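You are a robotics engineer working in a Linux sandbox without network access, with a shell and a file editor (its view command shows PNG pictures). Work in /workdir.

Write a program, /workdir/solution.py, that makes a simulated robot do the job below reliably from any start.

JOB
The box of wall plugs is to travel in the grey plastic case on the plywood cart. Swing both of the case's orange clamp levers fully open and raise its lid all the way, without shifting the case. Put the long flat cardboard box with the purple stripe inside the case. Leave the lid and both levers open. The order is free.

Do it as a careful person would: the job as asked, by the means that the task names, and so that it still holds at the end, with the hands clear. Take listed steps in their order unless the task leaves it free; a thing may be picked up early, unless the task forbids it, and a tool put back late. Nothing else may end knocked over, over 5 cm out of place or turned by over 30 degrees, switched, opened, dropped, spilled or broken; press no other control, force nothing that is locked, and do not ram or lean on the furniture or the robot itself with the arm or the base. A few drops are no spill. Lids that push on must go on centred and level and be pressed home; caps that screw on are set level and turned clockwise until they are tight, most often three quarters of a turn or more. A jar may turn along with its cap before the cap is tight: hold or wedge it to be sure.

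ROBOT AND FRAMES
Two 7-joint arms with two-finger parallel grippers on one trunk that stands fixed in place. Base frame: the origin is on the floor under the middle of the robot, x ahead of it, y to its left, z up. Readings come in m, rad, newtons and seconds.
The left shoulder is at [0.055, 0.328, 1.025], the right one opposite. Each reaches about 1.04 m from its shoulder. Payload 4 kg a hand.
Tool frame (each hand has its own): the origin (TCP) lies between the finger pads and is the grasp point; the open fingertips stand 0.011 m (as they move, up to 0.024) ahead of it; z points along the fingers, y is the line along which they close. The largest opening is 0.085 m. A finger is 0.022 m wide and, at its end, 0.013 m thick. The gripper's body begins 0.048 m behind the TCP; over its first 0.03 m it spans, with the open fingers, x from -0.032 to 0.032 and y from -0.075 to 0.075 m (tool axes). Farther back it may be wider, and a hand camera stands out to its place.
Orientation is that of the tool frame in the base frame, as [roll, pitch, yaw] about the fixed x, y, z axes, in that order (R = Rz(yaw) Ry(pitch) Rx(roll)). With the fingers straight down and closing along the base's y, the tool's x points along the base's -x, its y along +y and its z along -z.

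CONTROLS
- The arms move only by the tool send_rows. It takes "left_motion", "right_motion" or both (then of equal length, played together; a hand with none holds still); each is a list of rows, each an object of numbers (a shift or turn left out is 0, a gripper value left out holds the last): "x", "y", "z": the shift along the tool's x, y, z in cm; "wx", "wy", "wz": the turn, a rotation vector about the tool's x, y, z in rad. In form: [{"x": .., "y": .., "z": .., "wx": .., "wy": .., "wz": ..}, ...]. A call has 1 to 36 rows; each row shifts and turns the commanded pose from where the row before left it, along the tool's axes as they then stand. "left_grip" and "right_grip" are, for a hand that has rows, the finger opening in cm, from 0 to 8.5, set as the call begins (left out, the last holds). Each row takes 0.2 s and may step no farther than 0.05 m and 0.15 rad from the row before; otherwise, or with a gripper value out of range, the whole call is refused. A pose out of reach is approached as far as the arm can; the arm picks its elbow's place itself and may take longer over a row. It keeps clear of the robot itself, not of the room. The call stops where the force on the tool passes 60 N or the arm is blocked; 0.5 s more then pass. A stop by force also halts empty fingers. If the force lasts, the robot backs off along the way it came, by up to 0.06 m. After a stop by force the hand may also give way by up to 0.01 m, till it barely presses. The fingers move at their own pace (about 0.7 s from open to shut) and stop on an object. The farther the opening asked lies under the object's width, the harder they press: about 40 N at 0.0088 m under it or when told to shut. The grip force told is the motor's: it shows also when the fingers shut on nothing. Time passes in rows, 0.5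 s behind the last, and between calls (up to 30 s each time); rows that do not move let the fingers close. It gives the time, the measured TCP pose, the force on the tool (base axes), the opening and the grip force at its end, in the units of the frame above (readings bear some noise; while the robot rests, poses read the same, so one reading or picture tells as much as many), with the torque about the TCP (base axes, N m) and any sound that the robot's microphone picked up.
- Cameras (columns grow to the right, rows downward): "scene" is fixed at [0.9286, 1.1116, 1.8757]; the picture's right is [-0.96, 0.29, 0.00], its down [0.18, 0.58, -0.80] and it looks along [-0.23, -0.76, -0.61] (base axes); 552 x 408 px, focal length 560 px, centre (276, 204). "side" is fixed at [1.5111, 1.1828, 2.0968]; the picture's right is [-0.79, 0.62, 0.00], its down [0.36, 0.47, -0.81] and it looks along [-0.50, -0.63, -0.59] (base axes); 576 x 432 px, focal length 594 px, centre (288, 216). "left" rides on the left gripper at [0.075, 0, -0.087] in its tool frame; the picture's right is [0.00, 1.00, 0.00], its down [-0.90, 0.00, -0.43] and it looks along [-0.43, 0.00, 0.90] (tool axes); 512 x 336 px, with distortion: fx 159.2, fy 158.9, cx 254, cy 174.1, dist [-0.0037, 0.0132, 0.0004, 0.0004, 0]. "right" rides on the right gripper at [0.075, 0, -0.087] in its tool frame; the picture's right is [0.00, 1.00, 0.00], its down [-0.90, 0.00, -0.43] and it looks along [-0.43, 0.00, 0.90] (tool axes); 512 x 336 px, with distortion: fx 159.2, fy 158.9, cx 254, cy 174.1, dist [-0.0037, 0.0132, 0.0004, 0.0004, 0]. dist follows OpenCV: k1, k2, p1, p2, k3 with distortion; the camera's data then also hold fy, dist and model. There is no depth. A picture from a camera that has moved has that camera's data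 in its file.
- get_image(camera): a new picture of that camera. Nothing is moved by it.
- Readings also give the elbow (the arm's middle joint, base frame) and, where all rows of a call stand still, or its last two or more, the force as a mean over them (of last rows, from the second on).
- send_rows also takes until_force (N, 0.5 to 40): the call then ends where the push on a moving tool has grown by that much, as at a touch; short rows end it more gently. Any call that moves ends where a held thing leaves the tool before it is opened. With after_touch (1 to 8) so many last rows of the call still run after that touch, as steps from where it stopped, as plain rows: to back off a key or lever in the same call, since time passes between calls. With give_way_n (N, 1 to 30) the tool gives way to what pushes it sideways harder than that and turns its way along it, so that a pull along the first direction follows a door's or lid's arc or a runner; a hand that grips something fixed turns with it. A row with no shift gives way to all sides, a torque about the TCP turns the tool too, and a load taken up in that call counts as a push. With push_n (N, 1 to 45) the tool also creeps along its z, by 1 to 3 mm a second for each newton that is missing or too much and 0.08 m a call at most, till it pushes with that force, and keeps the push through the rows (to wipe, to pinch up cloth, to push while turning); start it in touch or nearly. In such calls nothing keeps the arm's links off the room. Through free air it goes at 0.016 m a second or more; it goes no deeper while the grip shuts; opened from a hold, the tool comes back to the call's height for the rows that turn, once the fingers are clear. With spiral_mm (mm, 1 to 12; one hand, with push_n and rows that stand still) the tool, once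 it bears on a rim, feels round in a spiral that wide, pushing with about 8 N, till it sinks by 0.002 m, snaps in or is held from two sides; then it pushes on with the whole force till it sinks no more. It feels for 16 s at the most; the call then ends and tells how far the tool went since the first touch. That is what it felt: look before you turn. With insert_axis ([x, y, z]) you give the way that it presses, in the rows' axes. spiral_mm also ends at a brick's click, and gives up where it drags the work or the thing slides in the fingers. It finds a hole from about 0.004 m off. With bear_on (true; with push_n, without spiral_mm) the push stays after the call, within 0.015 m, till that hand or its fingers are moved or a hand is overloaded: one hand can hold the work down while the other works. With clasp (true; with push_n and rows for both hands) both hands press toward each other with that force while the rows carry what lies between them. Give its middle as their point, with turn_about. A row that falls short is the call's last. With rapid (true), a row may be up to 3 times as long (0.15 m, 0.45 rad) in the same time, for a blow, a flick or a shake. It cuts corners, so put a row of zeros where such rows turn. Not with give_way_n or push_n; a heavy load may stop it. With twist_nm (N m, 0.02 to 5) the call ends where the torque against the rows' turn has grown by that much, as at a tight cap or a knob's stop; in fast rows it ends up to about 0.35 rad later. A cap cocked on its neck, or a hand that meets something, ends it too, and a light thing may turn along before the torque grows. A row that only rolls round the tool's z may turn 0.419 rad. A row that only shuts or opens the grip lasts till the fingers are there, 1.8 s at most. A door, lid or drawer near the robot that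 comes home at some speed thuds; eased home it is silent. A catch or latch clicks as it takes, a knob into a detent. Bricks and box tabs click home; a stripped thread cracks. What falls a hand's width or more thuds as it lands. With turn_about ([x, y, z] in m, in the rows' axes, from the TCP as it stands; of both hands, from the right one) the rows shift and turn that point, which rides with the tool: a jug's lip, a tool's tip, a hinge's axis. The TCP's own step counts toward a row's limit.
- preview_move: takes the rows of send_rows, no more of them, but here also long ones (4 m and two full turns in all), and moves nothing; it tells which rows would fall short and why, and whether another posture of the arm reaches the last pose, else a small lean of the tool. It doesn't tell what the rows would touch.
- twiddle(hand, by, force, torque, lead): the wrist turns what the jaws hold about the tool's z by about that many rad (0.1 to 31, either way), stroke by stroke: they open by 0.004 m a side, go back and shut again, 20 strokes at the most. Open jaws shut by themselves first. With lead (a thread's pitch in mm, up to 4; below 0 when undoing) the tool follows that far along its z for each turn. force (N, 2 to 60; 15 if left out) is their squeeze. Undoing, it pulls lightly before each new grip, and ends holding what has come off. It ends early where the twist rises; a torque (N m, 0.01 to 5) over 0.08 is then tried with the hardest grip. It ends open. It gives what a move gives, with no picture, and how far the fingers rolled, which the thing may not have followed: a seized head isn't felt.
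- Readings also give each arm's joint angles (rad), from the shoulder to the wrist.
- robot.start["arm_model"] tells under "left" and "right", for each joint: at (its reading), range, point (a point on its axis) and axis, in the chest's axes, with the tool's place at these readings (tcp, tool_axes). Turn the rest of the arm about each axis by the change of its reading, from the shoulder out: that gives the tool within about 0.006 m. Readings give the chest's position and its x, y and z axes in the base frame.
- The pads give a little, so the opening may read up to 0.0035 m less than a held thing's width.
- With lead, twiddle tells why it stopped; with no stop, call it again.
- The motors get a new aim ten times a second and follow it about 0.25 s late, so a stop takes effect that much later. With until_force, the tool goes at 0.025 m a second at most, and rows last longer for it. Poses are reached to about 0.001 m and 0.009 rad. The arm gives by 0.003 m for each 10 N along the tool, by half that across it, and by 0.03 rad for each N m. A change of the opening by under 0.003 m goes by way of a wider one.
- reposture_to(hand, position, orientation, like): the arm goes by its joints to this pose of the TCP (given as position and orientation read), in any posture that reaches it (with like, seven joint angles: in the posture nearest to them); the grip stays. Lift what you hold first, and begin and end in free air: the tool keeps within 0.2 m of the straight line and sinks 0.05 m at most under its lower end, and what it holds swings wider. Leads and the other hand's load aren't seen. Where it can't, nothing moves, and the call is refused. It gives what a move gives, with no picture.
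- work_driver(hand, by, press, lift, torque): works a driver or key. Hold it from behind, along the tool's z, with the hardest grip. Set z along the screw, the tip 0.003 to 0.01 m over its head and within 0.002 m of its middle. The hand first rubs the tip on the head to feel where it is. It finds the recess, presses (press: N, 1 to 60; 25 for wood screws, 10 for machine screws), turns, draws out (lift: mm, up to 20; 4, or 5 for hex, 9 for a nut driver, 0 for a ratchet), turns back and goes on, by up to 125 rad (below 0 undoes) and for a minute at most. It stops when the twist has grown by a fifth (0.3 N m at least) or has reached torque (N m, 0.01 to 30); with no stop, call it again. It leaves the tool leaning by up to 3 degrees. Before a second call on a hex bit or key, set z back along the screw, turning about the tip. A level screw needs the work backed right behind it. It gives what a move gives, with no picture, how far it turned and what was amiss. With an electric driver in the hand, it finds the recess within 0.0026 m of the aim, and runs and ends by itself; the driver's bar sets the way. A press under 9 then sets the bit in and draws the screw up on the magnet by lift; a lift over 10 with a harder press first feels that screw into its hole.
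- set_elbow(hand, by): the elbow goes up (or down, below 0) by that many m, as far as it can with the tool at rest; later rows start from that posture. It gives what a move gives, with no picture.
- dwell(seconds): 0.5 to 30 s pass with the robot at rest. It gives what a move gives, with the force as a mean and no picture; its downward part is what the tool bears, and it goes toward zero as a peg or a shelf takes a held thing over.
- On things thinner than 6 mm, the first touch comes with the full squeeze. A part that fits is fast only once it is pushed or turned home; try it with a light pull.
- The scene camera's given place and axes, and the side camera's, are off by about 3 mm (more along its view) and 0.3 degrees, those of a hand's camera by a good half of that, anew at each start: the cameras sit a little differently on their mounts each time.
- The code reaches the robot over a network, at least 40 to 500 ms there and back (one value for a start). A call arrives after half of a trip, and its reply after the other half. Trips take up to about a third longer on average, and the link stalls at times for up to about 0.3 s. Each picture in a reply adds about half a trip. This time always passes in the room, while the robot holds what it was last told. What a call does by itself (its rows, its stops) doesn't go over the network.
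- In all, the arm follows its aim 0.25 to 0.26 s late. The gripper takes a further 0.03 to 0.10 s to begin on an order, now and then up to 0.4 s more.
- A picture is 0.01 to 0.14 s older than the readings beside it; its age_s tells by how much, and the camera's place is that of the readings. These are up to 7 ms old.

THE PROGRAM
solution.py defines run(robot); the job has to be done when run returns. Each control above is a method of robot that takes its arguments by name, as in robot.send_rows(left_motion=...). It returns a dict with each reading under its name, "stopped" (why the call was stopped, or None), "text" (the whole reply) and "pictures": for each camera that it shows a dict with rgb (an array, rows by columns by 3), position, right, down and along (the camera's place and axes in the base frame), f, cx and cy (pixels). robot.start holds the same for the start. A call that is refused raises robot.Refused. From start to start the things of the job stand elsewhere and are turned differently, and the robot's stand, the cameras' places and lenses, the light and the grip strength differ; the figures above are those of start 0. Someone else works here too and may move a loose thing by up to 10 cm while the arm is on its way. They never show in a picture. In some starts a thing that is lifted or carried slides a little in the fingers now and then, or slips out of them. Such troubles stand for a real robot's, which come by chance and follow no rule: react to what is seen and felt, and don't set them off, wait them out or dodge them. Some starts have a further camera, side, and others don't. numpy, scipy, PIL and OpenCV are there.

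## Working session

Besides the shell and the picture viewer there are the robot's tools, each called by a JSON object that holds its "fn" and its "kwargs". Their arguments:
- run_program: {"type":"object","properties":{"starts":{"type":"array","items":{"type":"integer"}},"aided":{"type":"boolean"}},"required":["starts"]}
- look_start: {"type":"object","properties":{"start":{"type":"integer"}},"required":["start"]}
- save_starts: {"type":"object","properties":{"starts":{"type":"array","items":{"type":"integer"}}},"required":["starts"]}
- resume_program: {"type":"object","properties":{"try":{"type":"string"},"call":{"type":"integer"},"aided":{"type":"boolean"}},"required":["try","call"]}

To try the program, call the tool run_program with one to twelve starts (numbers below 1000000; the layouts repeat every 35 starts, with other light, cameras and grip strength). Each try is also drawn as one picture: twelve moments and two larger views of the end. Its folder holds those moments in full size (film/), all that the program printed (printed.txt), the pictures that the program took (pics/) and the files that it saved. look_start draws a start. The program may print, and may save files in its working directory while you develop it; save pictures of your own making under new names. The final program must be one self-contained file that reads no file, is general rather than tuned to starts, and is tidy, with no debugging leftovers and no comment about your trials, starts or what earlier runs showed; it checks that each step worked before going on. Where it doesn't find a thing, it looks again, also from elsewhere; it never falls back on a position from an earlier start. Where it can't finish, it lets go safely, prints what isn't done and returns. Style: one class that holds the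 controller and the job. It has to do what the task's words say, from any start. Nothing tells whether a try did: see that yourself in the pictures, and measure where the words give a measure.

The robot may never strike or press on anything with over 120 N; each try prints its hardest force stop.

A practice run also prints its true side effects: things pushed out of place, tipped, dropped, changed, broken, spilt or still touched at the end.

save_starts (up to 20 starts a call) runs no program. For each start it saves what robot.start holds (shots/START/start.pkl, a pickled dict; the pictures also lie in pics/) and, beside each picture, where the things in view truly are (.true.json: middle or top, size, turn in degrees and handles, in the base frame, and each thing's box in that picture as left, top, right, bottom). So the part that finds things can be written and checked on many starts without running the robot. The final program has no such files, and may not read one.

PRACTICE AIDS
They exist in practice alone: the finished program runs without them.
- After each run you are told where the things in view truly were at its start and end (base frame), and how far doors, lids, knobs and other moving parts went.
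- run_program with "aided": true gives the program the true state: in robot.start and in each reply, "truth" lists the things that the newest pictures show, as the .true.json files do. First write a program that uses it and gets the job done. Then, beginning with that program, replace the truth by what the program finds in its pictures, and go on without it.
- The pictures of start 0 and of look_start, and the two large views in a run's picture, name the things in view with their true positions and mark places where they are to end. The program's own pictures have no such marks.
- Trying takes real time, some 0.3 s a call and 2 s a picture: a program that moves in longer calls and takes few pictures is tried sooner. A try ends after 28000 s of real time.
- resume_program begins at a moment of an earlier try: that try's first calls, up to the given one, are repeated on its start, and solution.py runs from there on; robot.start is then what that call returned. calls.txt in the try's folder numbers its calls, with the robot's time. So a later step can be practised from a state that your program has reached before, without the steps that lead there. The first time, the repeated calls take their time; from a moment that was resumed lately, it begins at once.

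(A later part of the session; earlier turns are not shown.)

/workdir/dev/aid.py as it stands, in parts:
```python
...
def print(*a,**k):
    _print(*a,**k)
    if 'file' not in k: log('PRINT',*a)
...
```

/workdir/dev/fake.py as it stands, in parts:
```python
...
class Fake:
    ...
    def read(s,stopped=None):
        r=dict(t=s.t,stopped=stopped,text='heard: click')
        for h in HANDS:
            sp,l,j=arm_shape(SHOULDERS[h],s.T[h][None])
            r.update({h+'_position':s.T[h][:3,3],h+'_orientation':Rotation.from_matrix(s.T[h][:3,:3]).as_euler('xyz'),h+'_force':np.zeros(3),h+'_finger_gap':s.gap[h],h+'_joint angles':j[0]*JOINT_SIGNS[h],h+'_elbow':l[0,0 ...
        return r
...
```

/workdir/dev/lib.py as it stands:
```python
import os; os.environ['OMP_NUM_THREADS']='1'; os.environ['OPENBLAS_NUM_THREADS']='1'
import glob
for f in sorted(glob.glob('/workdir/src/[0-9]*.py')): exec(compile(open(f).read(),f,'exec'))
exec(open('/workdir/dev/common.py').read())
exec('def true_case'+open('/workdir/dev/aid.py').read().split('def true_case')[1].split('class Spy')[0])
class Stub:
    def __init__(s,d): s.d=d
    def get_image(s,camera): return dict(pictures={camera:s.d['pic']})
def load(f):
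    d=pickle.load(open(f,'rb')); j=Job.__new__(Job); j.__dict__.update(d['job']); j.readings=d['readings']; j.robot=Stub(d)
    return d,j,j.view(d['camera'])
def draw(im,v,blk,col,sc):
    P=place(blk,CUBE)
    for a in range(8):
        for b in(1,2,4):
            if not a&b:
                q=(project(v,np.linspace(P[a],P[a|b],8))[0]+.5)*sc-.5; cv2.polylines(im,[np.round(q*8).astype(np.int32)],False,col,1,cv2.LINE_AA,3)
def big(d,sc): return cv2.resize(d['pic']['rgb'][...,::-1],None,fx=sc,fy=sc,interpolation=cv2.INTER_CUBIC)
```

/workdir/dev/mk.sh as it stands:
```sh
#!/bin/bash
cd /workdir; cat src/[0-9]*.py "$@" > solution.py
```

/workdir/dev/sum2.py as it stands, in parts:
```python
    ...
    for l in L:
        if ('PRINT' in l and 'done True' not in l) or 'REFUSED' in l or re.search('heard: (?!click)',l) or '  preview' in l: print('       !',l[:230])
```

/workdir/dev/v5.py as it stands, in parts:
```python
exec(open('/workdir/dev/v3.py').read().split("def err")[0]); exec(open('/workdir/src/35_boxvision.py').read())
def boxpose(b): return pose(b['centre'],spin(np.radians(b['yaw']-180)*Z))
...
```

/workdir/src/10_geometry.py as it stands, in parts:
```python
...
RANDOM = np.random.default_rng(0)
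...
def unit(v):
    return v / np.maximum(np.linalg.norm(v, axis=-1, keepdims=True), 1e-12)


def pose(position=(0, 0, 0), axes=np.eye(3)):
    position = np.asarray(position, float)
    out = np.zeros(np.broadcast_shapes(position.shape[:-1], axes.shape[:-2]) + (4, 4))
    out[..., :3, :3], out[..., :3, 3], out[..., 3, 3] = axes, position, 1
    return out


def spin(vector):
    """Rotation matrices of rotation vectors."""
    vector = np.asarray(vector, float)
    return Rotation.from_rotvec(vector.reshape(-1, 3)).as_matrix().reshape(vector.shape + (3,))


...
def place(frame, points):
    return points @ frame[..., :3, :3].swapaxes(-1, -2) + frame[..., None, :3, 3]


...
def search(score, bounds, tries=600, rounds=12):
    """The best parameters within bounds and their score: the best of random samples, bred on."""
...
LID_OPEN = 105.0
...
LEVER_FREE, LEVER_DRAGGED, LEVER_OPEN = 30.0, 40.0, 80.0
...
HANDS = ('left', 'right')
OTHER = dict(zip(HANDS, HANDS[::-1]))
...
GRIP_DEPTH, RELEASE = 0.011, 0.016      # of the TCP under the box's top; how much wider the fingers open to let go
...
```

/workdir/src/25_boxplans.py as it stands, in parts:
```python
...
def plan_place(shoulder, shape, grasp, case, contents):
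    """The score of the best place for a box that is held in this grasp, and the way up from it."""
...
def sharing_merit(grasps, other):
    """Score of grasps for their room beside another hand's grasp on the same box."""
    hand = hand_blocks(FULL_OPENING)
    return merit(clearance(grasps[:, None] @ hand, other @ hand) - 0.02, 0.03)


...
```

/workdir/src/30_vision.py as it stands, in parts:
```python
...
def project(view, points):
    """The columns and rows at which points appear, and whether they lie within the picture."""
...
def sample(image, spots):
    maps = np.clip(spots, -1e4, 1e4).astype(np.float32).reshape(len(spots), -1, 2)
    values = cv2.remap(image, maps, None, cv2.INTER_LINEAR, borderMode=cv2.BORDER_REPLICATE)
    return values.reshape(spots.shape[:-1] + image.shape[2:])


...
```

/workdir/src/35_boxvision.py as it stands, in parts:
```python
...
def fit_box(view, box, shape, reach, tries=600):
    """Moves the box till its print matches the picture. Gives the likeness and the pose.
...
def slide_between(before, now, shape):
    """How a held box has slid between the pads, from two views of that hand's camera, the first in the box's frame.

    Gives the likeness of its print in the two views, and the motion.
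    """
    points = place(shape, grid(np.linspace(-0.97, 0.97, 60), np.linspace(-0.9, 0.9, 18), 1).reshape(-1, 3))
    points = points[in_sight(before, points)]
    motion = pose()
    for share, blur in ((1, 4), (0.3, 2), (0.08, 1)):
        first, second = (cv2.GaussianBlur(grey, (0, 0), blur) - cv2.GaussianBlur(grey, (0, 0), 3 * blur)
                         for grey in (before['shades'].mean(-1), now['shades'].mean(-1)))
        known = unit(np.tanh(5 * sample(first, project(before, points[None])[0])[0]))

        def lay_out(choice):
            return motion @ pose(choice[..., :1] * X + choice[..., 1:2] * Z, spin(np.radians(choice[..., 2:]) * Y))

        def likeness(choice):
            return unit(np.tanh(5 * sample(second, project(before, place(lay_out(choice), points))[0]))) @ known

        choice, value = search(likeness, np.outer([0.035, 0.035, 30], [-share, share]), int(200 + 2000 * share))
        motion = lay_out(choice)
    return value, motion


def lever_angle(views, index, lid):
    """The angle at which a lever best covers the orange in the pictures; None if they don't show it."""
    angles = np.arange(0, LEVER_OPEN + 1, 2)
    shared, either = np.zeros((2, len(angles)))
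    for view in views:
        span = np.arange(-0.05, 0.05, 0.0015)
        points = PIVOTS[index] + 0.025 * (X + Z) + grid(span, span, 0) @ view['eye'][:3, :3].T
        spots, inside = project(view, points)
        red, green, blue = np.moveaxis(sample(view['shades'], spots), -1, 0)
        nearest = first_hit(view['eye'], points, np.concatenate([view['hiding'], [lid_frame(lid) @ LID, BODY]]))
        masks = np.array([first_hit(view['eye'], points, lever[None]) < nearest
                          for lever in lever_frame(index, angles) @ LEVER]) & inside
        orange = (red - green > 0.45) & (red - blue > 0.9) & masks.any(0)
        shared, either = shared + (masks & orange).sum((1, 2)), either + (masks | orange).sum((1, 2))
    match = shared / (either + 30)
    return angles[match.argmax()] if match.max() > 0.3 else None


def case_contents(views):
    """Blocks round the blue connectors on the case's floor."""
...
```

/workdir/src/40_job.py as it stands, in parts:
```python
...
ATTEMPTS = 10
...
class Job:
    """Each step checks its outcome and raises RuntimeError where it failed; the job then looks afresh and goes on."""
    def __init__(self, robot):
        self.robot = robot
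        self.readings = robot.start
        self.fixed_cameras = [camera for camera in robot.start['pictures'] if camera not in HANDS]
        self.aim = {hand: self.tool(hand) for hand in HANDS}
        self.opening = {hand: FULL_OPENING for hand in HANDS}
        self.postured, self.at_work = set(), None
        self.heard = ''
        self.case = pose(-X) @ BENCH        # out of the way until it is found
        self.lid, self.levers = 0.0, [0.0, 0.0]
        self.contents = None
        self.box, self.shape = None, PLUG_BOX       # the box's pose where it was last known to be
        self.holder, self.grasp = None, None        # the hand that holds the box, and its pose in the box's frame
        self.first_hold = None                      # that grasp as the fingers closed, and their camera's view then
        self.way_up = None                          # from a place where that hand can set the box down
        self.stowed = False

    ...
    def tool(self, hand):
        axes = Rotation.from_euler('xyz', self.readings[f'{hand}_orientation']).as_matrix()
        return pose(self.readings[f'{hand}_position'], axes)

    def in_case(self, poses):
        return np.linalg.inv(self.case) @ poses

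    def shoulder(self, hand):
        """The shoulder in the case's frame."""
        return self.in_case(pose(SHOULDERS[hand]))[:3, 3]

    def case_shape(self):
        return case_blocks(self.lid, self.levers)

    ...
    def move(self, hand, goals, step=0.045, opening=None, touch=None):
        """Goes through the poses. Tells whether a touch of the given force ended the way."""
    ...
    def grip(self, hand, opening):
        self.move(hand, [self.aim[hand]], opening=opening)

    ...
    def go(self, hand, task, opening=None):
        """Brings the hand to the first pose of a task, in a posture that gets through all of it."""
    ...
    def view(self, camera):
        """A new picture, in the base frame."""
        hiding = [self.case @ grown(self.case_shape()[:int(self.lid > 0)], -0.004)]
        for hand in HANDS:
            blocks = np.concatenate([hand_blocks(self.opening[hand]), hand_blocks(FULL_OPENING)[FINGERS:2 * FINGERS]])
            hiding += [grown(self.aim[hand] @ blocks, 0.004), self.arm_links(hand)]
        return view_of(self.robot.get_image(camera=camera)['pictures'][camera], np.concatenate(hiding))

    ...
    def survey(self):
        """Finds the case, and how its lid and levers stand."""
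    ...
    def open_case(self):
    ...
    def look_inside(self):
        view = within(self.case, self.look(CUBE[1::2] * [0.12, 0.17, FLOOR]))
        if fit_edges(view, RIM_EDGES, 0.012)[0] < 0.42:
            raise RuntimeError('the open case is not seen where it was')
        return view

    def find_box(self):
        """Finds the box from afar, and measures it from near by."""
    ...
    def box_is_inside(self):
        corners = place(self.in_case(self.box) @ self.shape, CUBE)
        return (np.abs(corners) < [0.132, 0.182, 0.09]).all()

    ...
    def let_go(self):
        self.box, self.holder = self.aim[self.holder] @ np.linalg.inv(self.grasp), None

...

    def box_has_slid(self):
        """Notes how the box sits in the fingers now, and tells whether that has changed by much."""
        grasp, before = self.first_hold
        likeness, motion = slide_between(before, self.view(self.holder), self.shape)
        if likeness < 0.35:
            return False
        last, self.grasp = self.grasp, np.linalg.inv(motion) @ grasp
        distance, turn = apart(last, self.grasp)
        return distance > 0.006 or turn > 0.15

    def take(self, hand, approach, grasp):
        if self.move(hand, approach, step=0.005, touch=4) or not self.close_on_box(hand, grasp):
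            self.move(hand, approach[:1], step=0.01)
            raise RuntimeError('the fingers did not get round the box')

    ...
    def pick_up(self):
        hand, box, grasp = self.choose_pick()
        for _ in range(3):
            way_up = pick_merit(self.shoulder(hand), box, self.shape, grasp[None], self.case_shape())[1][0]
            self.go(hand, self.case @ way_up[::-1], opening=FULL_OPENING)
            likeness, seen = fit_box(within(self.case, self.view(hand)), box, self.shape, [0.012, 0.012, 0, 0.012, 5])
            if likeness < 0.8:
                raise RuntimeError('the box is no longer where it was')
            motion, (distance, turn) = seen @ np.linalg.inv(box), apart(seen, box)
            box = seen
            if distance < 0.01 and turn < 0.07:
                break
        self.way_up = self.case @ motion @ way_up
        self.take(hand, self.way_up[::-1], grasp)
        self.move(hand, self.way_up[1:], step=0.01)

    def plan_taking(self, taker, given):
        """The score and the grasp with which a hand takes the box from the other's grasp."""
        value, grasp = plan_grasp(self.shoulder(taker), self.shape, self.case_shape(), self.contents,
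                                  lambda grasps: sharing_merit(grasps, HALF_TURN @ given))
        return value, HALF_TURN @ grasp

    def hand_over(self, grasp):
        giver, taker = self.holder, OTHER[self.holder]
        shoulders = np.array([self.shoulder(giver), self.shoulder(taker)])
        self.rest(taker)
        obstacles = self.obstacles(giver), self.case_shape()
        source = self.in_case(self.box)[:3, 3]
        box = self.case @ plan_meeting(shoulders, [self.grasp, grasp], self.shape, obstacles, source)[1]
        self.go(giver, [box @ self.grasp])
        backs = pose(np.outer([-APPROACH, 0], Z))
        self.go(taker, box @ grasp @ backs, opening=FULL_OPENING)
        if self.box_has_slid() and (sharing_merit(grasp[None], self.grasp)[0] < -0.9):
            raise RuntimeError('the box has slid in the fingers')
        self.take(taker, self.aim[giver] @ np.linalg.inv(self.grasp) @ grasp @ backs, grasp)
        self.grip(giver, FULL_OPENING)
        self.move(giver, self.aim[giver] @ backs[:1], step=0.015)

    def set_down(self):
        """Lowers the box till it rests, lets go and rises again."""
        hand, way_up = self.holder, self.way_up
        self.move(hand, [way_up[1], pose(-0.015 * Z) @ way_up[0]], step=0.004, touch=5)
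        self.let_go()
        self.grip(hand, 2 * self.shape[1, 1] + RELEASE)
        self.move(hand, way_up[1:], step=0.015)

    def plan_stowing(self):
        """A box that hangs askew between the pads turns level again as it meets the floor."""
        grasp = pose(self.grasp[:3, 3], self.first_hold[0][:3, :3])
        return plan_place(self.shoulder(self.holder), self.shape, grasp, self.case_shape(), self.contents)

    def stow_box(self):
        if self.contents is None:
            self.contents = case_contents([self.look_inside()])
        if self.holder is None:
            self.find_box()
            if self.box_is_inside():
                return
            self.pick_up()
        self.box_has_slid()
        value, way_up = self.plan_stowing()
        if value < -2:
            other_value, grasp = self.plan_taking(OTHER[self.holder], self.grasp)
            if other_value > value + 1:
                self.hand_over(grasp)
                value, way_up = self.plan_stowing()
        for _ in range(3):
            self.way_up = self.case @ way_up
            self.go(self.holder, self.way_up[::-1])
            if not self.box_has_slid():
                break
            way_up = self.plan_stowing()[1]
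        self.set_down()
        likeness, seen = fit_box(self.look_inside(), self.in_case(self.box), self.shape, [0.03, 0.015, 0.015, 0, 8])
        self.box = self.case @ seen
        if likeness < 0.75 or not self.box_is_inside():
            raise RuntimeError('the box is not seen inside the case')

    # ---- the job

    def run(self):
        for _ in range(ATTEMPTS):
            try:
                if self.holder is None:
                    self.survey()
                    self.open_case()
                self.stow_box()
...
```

View /tmp/s.png

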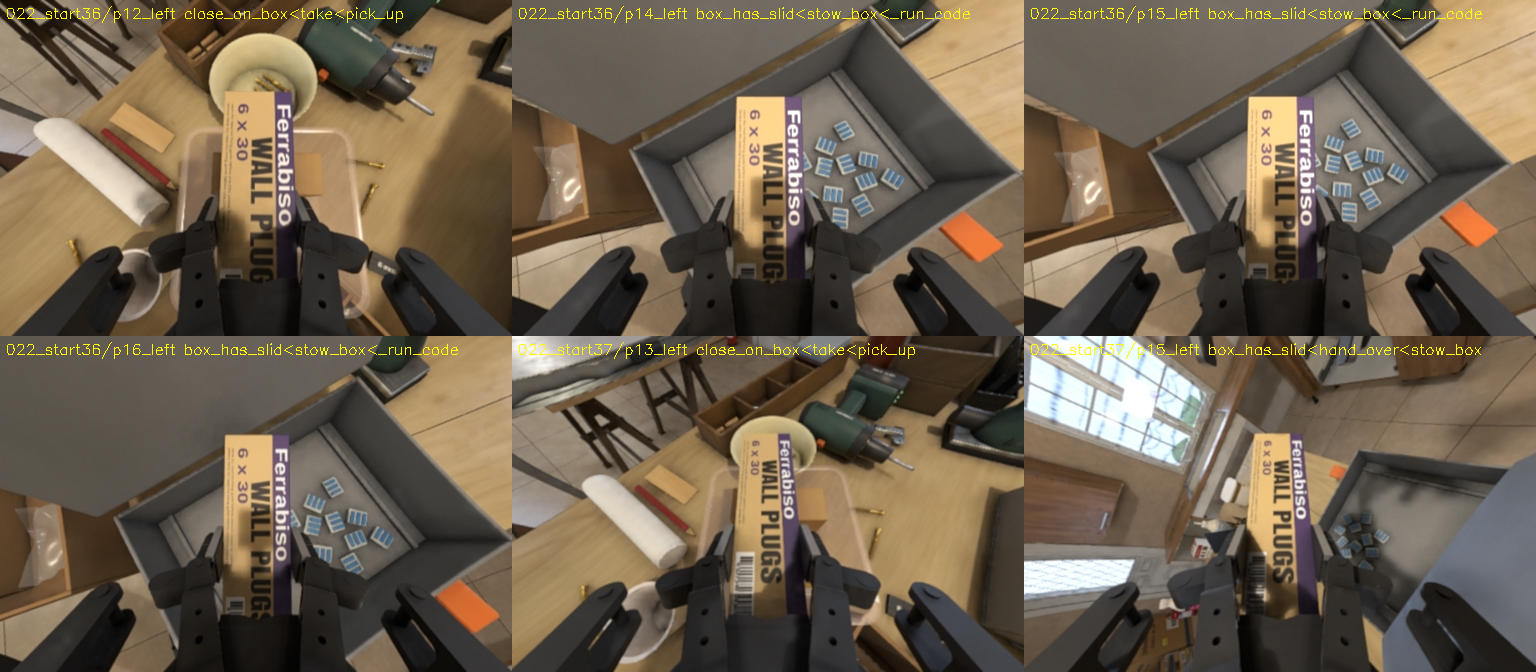

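```bash
cd /workdir; python3 - <<'E'
f='src/35_boxvision.py'
s=open(f).read()
a=s.index("    motion = pose()\n    for share, blur in ((1, 4)"); b=s.index("def lever_angle")
s=s[:a]+'''
    def fit(motion, share, blur, tries):
        first, second = (cv2.GaussianBlur(grey, (0, 0), blur) - cv2.GaussianBlur(grey, (0, 0), 2 * blur)
                         for grey in (before['shades'].mean(-1), now['shades'].mean(-1)))
        known = unit(np.tanh(10 * sample(first, project(before, points[None])[0])[0]))

        def lay_out(choice):
            return motion @ pose(choice[..., :1] * X + choice[..., 1:2] * Z, spin(np.radians(choice[..., 2:]) * Y))

        def likeness(choice):
            return unit(np.tanh(10 * sample(second, project(before, place(lay_out(choice), points))[0]))) @ known

        choice, value = search(likeness, np.outer([0.035, 0.035, 30], [-share, share]), tries, 16)
        return value, lay_out(choice)

    fits = [fit(fit(pose(), share, 2, int(4000 * share))[1], 0.1, 1, 200) for share in (0.15, 0.5, 1)]
    return max(fits, key=lambda found: found[0])


'''+s[b:]
open(f,'w').write(s)
E
cat > dev/v11.py <<'E'
exec(open('/workdir/dev/lib.py').read())
for r in sys.argv[1:]:
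  for dd in sorted(glob.glob(f'/workdir/runs/{r}')):
    ref=None; out=[]
    for f in sorted(glob.glob(dd+'/p*.pkl')):
        d=pickle.load(open(f,'rb'))
        if not d['who'].startswith(('close_on','box_has')): continue
        d,j,v=load(f); h=d['camera']; c=np.r_[d['truth']['wall plug box']['centre'],1]
        if d['who'].startswith('close_on'): ref=(j.grasp@np.linalg.inv(j.tool(h))@c)[:3]; continue
        g,before=j.first_hold; true=(g@np.linalg.inv(j.tool(h))@c)[:3]-ref; t=time.time()
        R=[slide_between(before,v,j.shape) for _ in range(3)]
        e=[1000*np.linalg.norm((m[:3,3]+m[:3,:3]@ref-ref-true)) for _,m in R]
        out.append('%.2f true%s err %s'%(min(x[0] for x in R),np.round(1000*true[::2]).astype(int),'/'.join('%.0f'%x for x in e)))
    print(dd.split('/')[-1],' | '.join(out),'%.1fs'%((time.time()-t)/3),flush=True)
E
(python3 dev/v11.py '022_start3*' '022_start2*' 020_start23 020_start28 > /tmp/a.txt & python3 dev/v11.py '022_start4*' > /tmp/b.txt; wait); cat /tmp/a.txt /tmp/b.txt
```

```text
022_start36 0.97 true[0 0] err 1/1/1 | 0.82 true[  0 -10] err 1/1/1 | 0.81 true[ -1 -10] err 1/1/1 | 0.80 true[  0 -14] err 1/1/1 1.4s
022_start37 0.98 true[0 0] err 0/0/0 | 0.97 true[0 0] err 1/1/1 | 0.97 true[0 0] err 0/0/0 2.1s
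022_start39 0.97 true[0 0] err 0/0/0 | 0.96 true[-1 -1] err 1/1/1 1.4s
022_start25 0.96 true[0 0] err 1/1/1 | 0.97 true[0 0] err 0/0/0 | 0.93 true[0 0] err 1/1/1 1.6s
020_start23 0.91 true[-1  0] err 1/1/1 | 0.80 true[-2 -4] err 1/1/1 | 0.96 true[0 1] err 1/1/1 1.6s
020_start28 0.98 true[1 0] err 1/1/1 | 0.96 true[0 0] err 1/1/1 | 0.96 true[0 0] err 1/1/1 1.8s
022_start41 0.98 true[0 0] err 1/1/1 | 0.98 true[ 0 -1] err 1/1/1 1.5s
022_start42 0.99 true[ 0 -1] err 1/1/1 | 0.97 true[ 0 -1] err 1/1/1 1.3s
022_start43 0.99 true[0 0] err 1/1/1 | 0.98 true[0 0] err 1/1/1 | 0.89 true[1 0] err 1/1/1 1.8s
022_start44 0.99 true[0 0] err 1/1/1 | 0.98 true[0 0] err 0/0/1 1.0s
022_start45 0.98 true[0 0] err 1/1/1 | 0.94 true[-1 -1] err 2/2/2 1.4s
022_start46 0.99 true[ 1 -1] err 1/1/1 | 0.98 true[ 0 -3] err 3/3/3 1.7s
022_start47 0.96 true[0 1] err 1/1/1 | 0.97 true[1 0] err 1/1/1 | 0.95 true[0 1] err 1/1/1 2.0s
022_start48 0.95 true[-1 -1] err 1/1/1 | 0.97 true[0 0] err 1/1/1 | 0.92 true[0 0] err 1/1/1 2.0s
```

```bash
cd /workdir; cat > dev/v12.py <<'E'
exec(open('/workdir/dev/lib.py').read())
for r in sys.argv[1:]:
  for dd in sorted(glob.glob(f'/workdir/runs/{r}')):
    out=[]
    for f in sorted(glob.glob(dd+'/p*.pkl')):
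        d=pickle.load(open(f,'rb'))
        if not d['who'].startswith(('close_on','box_has')): continue
        d,j,v=load(f); h=d['camera']; b=d['truth']['wall plug box']; c=np.r_[b['centre'],1]
        box=j.tool(h)@np.linalg.inv(j.grasp); t=time.time(); o=[]
        for k in range(2):
            guess=box@pose(np.array([0.02,0,0.008])*k*RANDOM.choice([-1,1],3))
            val,seen=fit_box(v,guess,j.shape,[0.04,0.001,0.025,0,0.5,20],2000)
            e=(np.linalg.inv(seen)@c)[:3]*1000; tilt=np.degrees(np.arccos(seen[2,2]))-b['tilt']
            o.append('%.2f(%.0f,%.0f,%.0f)'%(val,e[0],e[2],tilt))
        out.append(h[0]+' '+' '.join(o))
    print(dd.split('/')[-1][4:],' | '.join(out),'%.1fs'%((time.time()-t)/2),flush=True)
E
(python3 dev/v12.py '022_start3*' '022_start2*' 020_start23 020_start28 > /tmp/a.txt & python3 dev/v12.py '022_start4*' > /tmp/b.txt; wait); cat /tmp/a.txt /tmp/b.txt
```

```text
start36 l 0.83(-5,12,4) 0.83(-5,13,5) | l 0.81(-5,14,6) 0.82(-5,13,5) | l 0.89(-5,9,1) 0.89(-5,8,-0) | l 0.89(-5,9,1) 0.89(-5,10,1) | l 0.89(-4,7,-1) 0.89(-4,8,-0) 0.9s
start37 l 0.94(-5,1,0) 0.94(-5,2,0) | l 0.93(-5,1,0) 0.94(-5,1,0) | l 0.80(-17,-5,2) 0.86(-13,0,1) | r 0.70(-20,12,-0) 0.83(-6,14,-0) | r 0.88(9,8,0) 0.89(5,7,-1) 0.8s
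start39 l 0.92(-2,2,3) 0.92(-3,1,1) | l 0.93(-4,0,0) 0.93(-4,1,0) | l 0.91(-6,-0,2) 0.92(-6,-0,3) 0.7s
start25 l 0.93(-11,14,1) 0.93(-10,13,1) | l 0.93(-5,7,1) 0.93(-5,7,1) | l 0.89(-2,7,-0) 0.89(-2,6,-0) | r 0.79(1,14,0) 0.79(-5,16,-0) | r 0.91(5,7,1) 0.91(1,7,2) 0.8s
start23 l 0.88(-2,8,1) 0.89(-4,6,7) | l 0.92(-6,-1,3) 0.92(-6,-1,3) | l 0.86(-11,8,0) 0.85(-11,7,0) | r 0.88(-3,5,3) 0.92(1,2,0) | r 0.93(-3,2,2) 0.93(4,-3,5) 0.6s
start28 l 0.96(-5,6,0) 0.96(-5,6,0) | l 0.96(-6,6,1) 0.96(-5,6,1) | l 0.91(-1,7,-0) 0.94(-5,6,-0) | r 0.90(-1,1,-0) 0.89(-7,3,1) | r 0.93(5,-2,5) 0.92(-1,-2,6) 0.7s
start41 l 0.94(-5,4,1) 0.94(-6,4,1) | l 0.93(-1,8,4) 0.93(-4,5,0) | l 0.88(-5,2,2) 0.88(-6,4,1) 0.7s
start42 l 0.93(2,5,5) 0.93(1,5,5) | l 0.93(-2,2,0) 0.93(-2,1,0) | l 0.87(-3,-1,3) 0.88(-3,-1,3) 0.6s
start43 l 0.94(-1,1,0) 0.94(-2,-3,5) | l 0.93(-1,1,1) 0.94(-1,1,1) | l 0.90(-5,4,0) 0.88(-9,-4,1) | r 0.81(4,20,0) 0.82(-3,13,0) | r 0.93(1,9,0) 0.93(1,8,-0) 0.7s
start44 l 0.92(-3,6,1) 0.92(-3,3,2) | l 0.91(-0,-0,1) 0.88(-0,13,11) | l 0.92(-3,-1,4) 0.93(-3,2,3) 0.8s
start45 l 0.93(-2,5,2) 0.93(-2,5,2) | l 0.93(-3,3,0) 0.93(-3,3,0) | l 0.86(-2,2,0) 0.86(-3,2,0) 0.9s
start46 l 0.94(-4,3,1) 0.94(-4,3,1) | l 0.93(-3,2,0) 0.93(-3,2,0) | l 0.89(-3,1,0) 0.89(-3,2,0) 0.6s
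start47 l 0.93(-1,4,2) 0.93(-1,4,2) | l 0.92(-3,3,0) 0.92(-3,3,0) | l 0.90(-3,0,1) 0.90(-3,0,1) | r 0.87(-1,14,7) 0.87(-1,13,7) | r 0.90(-4,-0,4) 0.90(-3,-0,4) 0.6s
start48 l 0.95(-2,1,1) 0.94(-1,0,1) | l 0.93(-2,2,0) 0.93(-1,3,2) | l 0.94(0,1,-1) 0.94(0,1,-1) | r 0.85(-2,5,3) 0.83(1,3,1) | r 0.92(8,1,1) 0.92(2,0,1) 0.7s
```

```bash
cd /workdir; python3 - <<'E'
f='src/40_job.py'
s=open(f).read()
def sub(a,b):
    global s
    assert s.count(a)==1,a
    s=s.replace(a,b)
a=s.index("    def box_has_slid(self):"); b=s.index("    def take(self")
s=s[:a]+'''    def track_box(self):
        """Notes how the box sits in the fingers now."""
        grasp, before = self.first_hold
        likeness, motion = slide_between(before, self.view(self.holder), self.shape)
        if likeness > 0.5:
            self.grasp = np.linalg.inv(motion) @ grasp

    def level_grasp(self):
        """The grasp once the box rests: one that hangs askew between the pads turns level as it is set down."""
        return pose(self.grasp[:3, 3], self.first_hold[0][:3, :3])

'''+s[b:]
sub('''        self.way_up = self.case @ motion @ way_up
        self.take(hand, self.way_up[::-1], grasp)
        self.move(hand, self.way_up[1:], step=0.01)
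''','''        way_up = self.case @ motion @ way_up
        self.take(hand, way_up[::-1], grasp)
        self.way_up = way_up @ np.linalg.inv(self.grasp)
        self.move(hand, way_up[1:], step=0.01)
        self.track_box()
''')
sub('''        if self.box_has_slid() and (sharing_merit(grasp[None], self.grasp)[0] < -0.9):
''','''        self.track_box()
        if sharing_merit(grasp[None], self.grasp)[0] < -0.9:
''')
a=s.index("    def set_down(self):")
s=s[:a]+'''    def plan_stowing(self):
        """The score of the holder's best place in the case, and the box's way up from there."""
        grasp = self.level_grasp()
        value, way_up = plan_place(self.shoulder(self.holder), self.shape, grasp, self.case_shape(), self.contents)
        return value, self.case @ way_up @ np.linalg.inv(grasp)

    def set_down(self):
        """Brings the box over its place, lowers it till it rests, lets go and rises again."""
        hand = self.holder
        self.go(hand, self.way_up[::-1] @ self.level_grasp())
        self.track_box()
        way_up = self.way_up @ self.level_grasp()
        self.move(hand, [way_up[2], way_up[1], way_up[0], pose(-0.02 * Z) @ way_up[0]], step=0.004, touch=5)
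        self.grasp = self.level_grasp()
        self.let_go()
        self.grip(hand, 2 * self.shape[1, 1] + RELEASE)
        self.move(hand, way_up[1:], step=0.015)

    def stow_box(self):
        if self.contents is None:
            self.contents = case_contents([self.look_inside()])
        if self.holder is None:
            self.find_box()
            if self.box_is_inside():
                return
            self.pick_up()
        value, way_up = self.plan_stowing()
        if value < -2:
            other_value, grasp = self.plan_taking(OTHER[self.holder], self.grasp)
            if other_value > value + 1:
                self.hand_over(grasp)
                way_up = self.plan_stowing()[1]
        self.way_up = way_up
        self.set_down()
        likeness, seen = fit_box(self.look_inside(), self.in_case(self.box), self.shape, [0.03, 0.015, 0.015, 0, 8])
        self.box = self.case @ seen
        if likeness < 0.75 or not self.box_is_inside():
            raise RuntimeError('the box is not seen inside the case')

    # ---- the job

    def work(self):
        if self.holder is None:
            self.survey()
            self.open_case()
        self.stow_box()
        self.stowed = True

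    def attempt(self, step, *arguments):
        try:
            step(*arguments)
        except (RuntimeError, self.robot.Refused) as trouble:
            print(f'Trouble: {trouble}.')

    def run(self):
        for _ in range(ATTEMPTS):
            if not self.stowed:
                self.attempt(self.work)
        if self.holder:
            self.attempt(self.set_down)
        for hand in HANDS:
            self.attempt(self.rest, hand)
        left = [text for text, done in (('a lever is not fully open', min(self.levers) == LEVER_OPEN),
                                        ('the lid is not raised all the way', self.lid == LID_OPEN),
                                        ('the box is not in the case', self.stowed)) if not done]
        print(f'Not done: {", ".join(left)}.' if left else 'The box is in the case; the lid and both levers are open.')


def run(robot):
    Job(robot).run()
'''
sub("self.way_up = None                          # from a place where that hand can set the box down","self.way_up = None                          # the box's poses up from a place where it can be set down")
open(f,'w').write(s)
s=open('dev/sum2.py').read().replace("'done True'","'The box is in'")
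open('dev/sum2.py','w').write(s)
E
dev/mk.sh dev/aid.py
```

```text
(no output)
```

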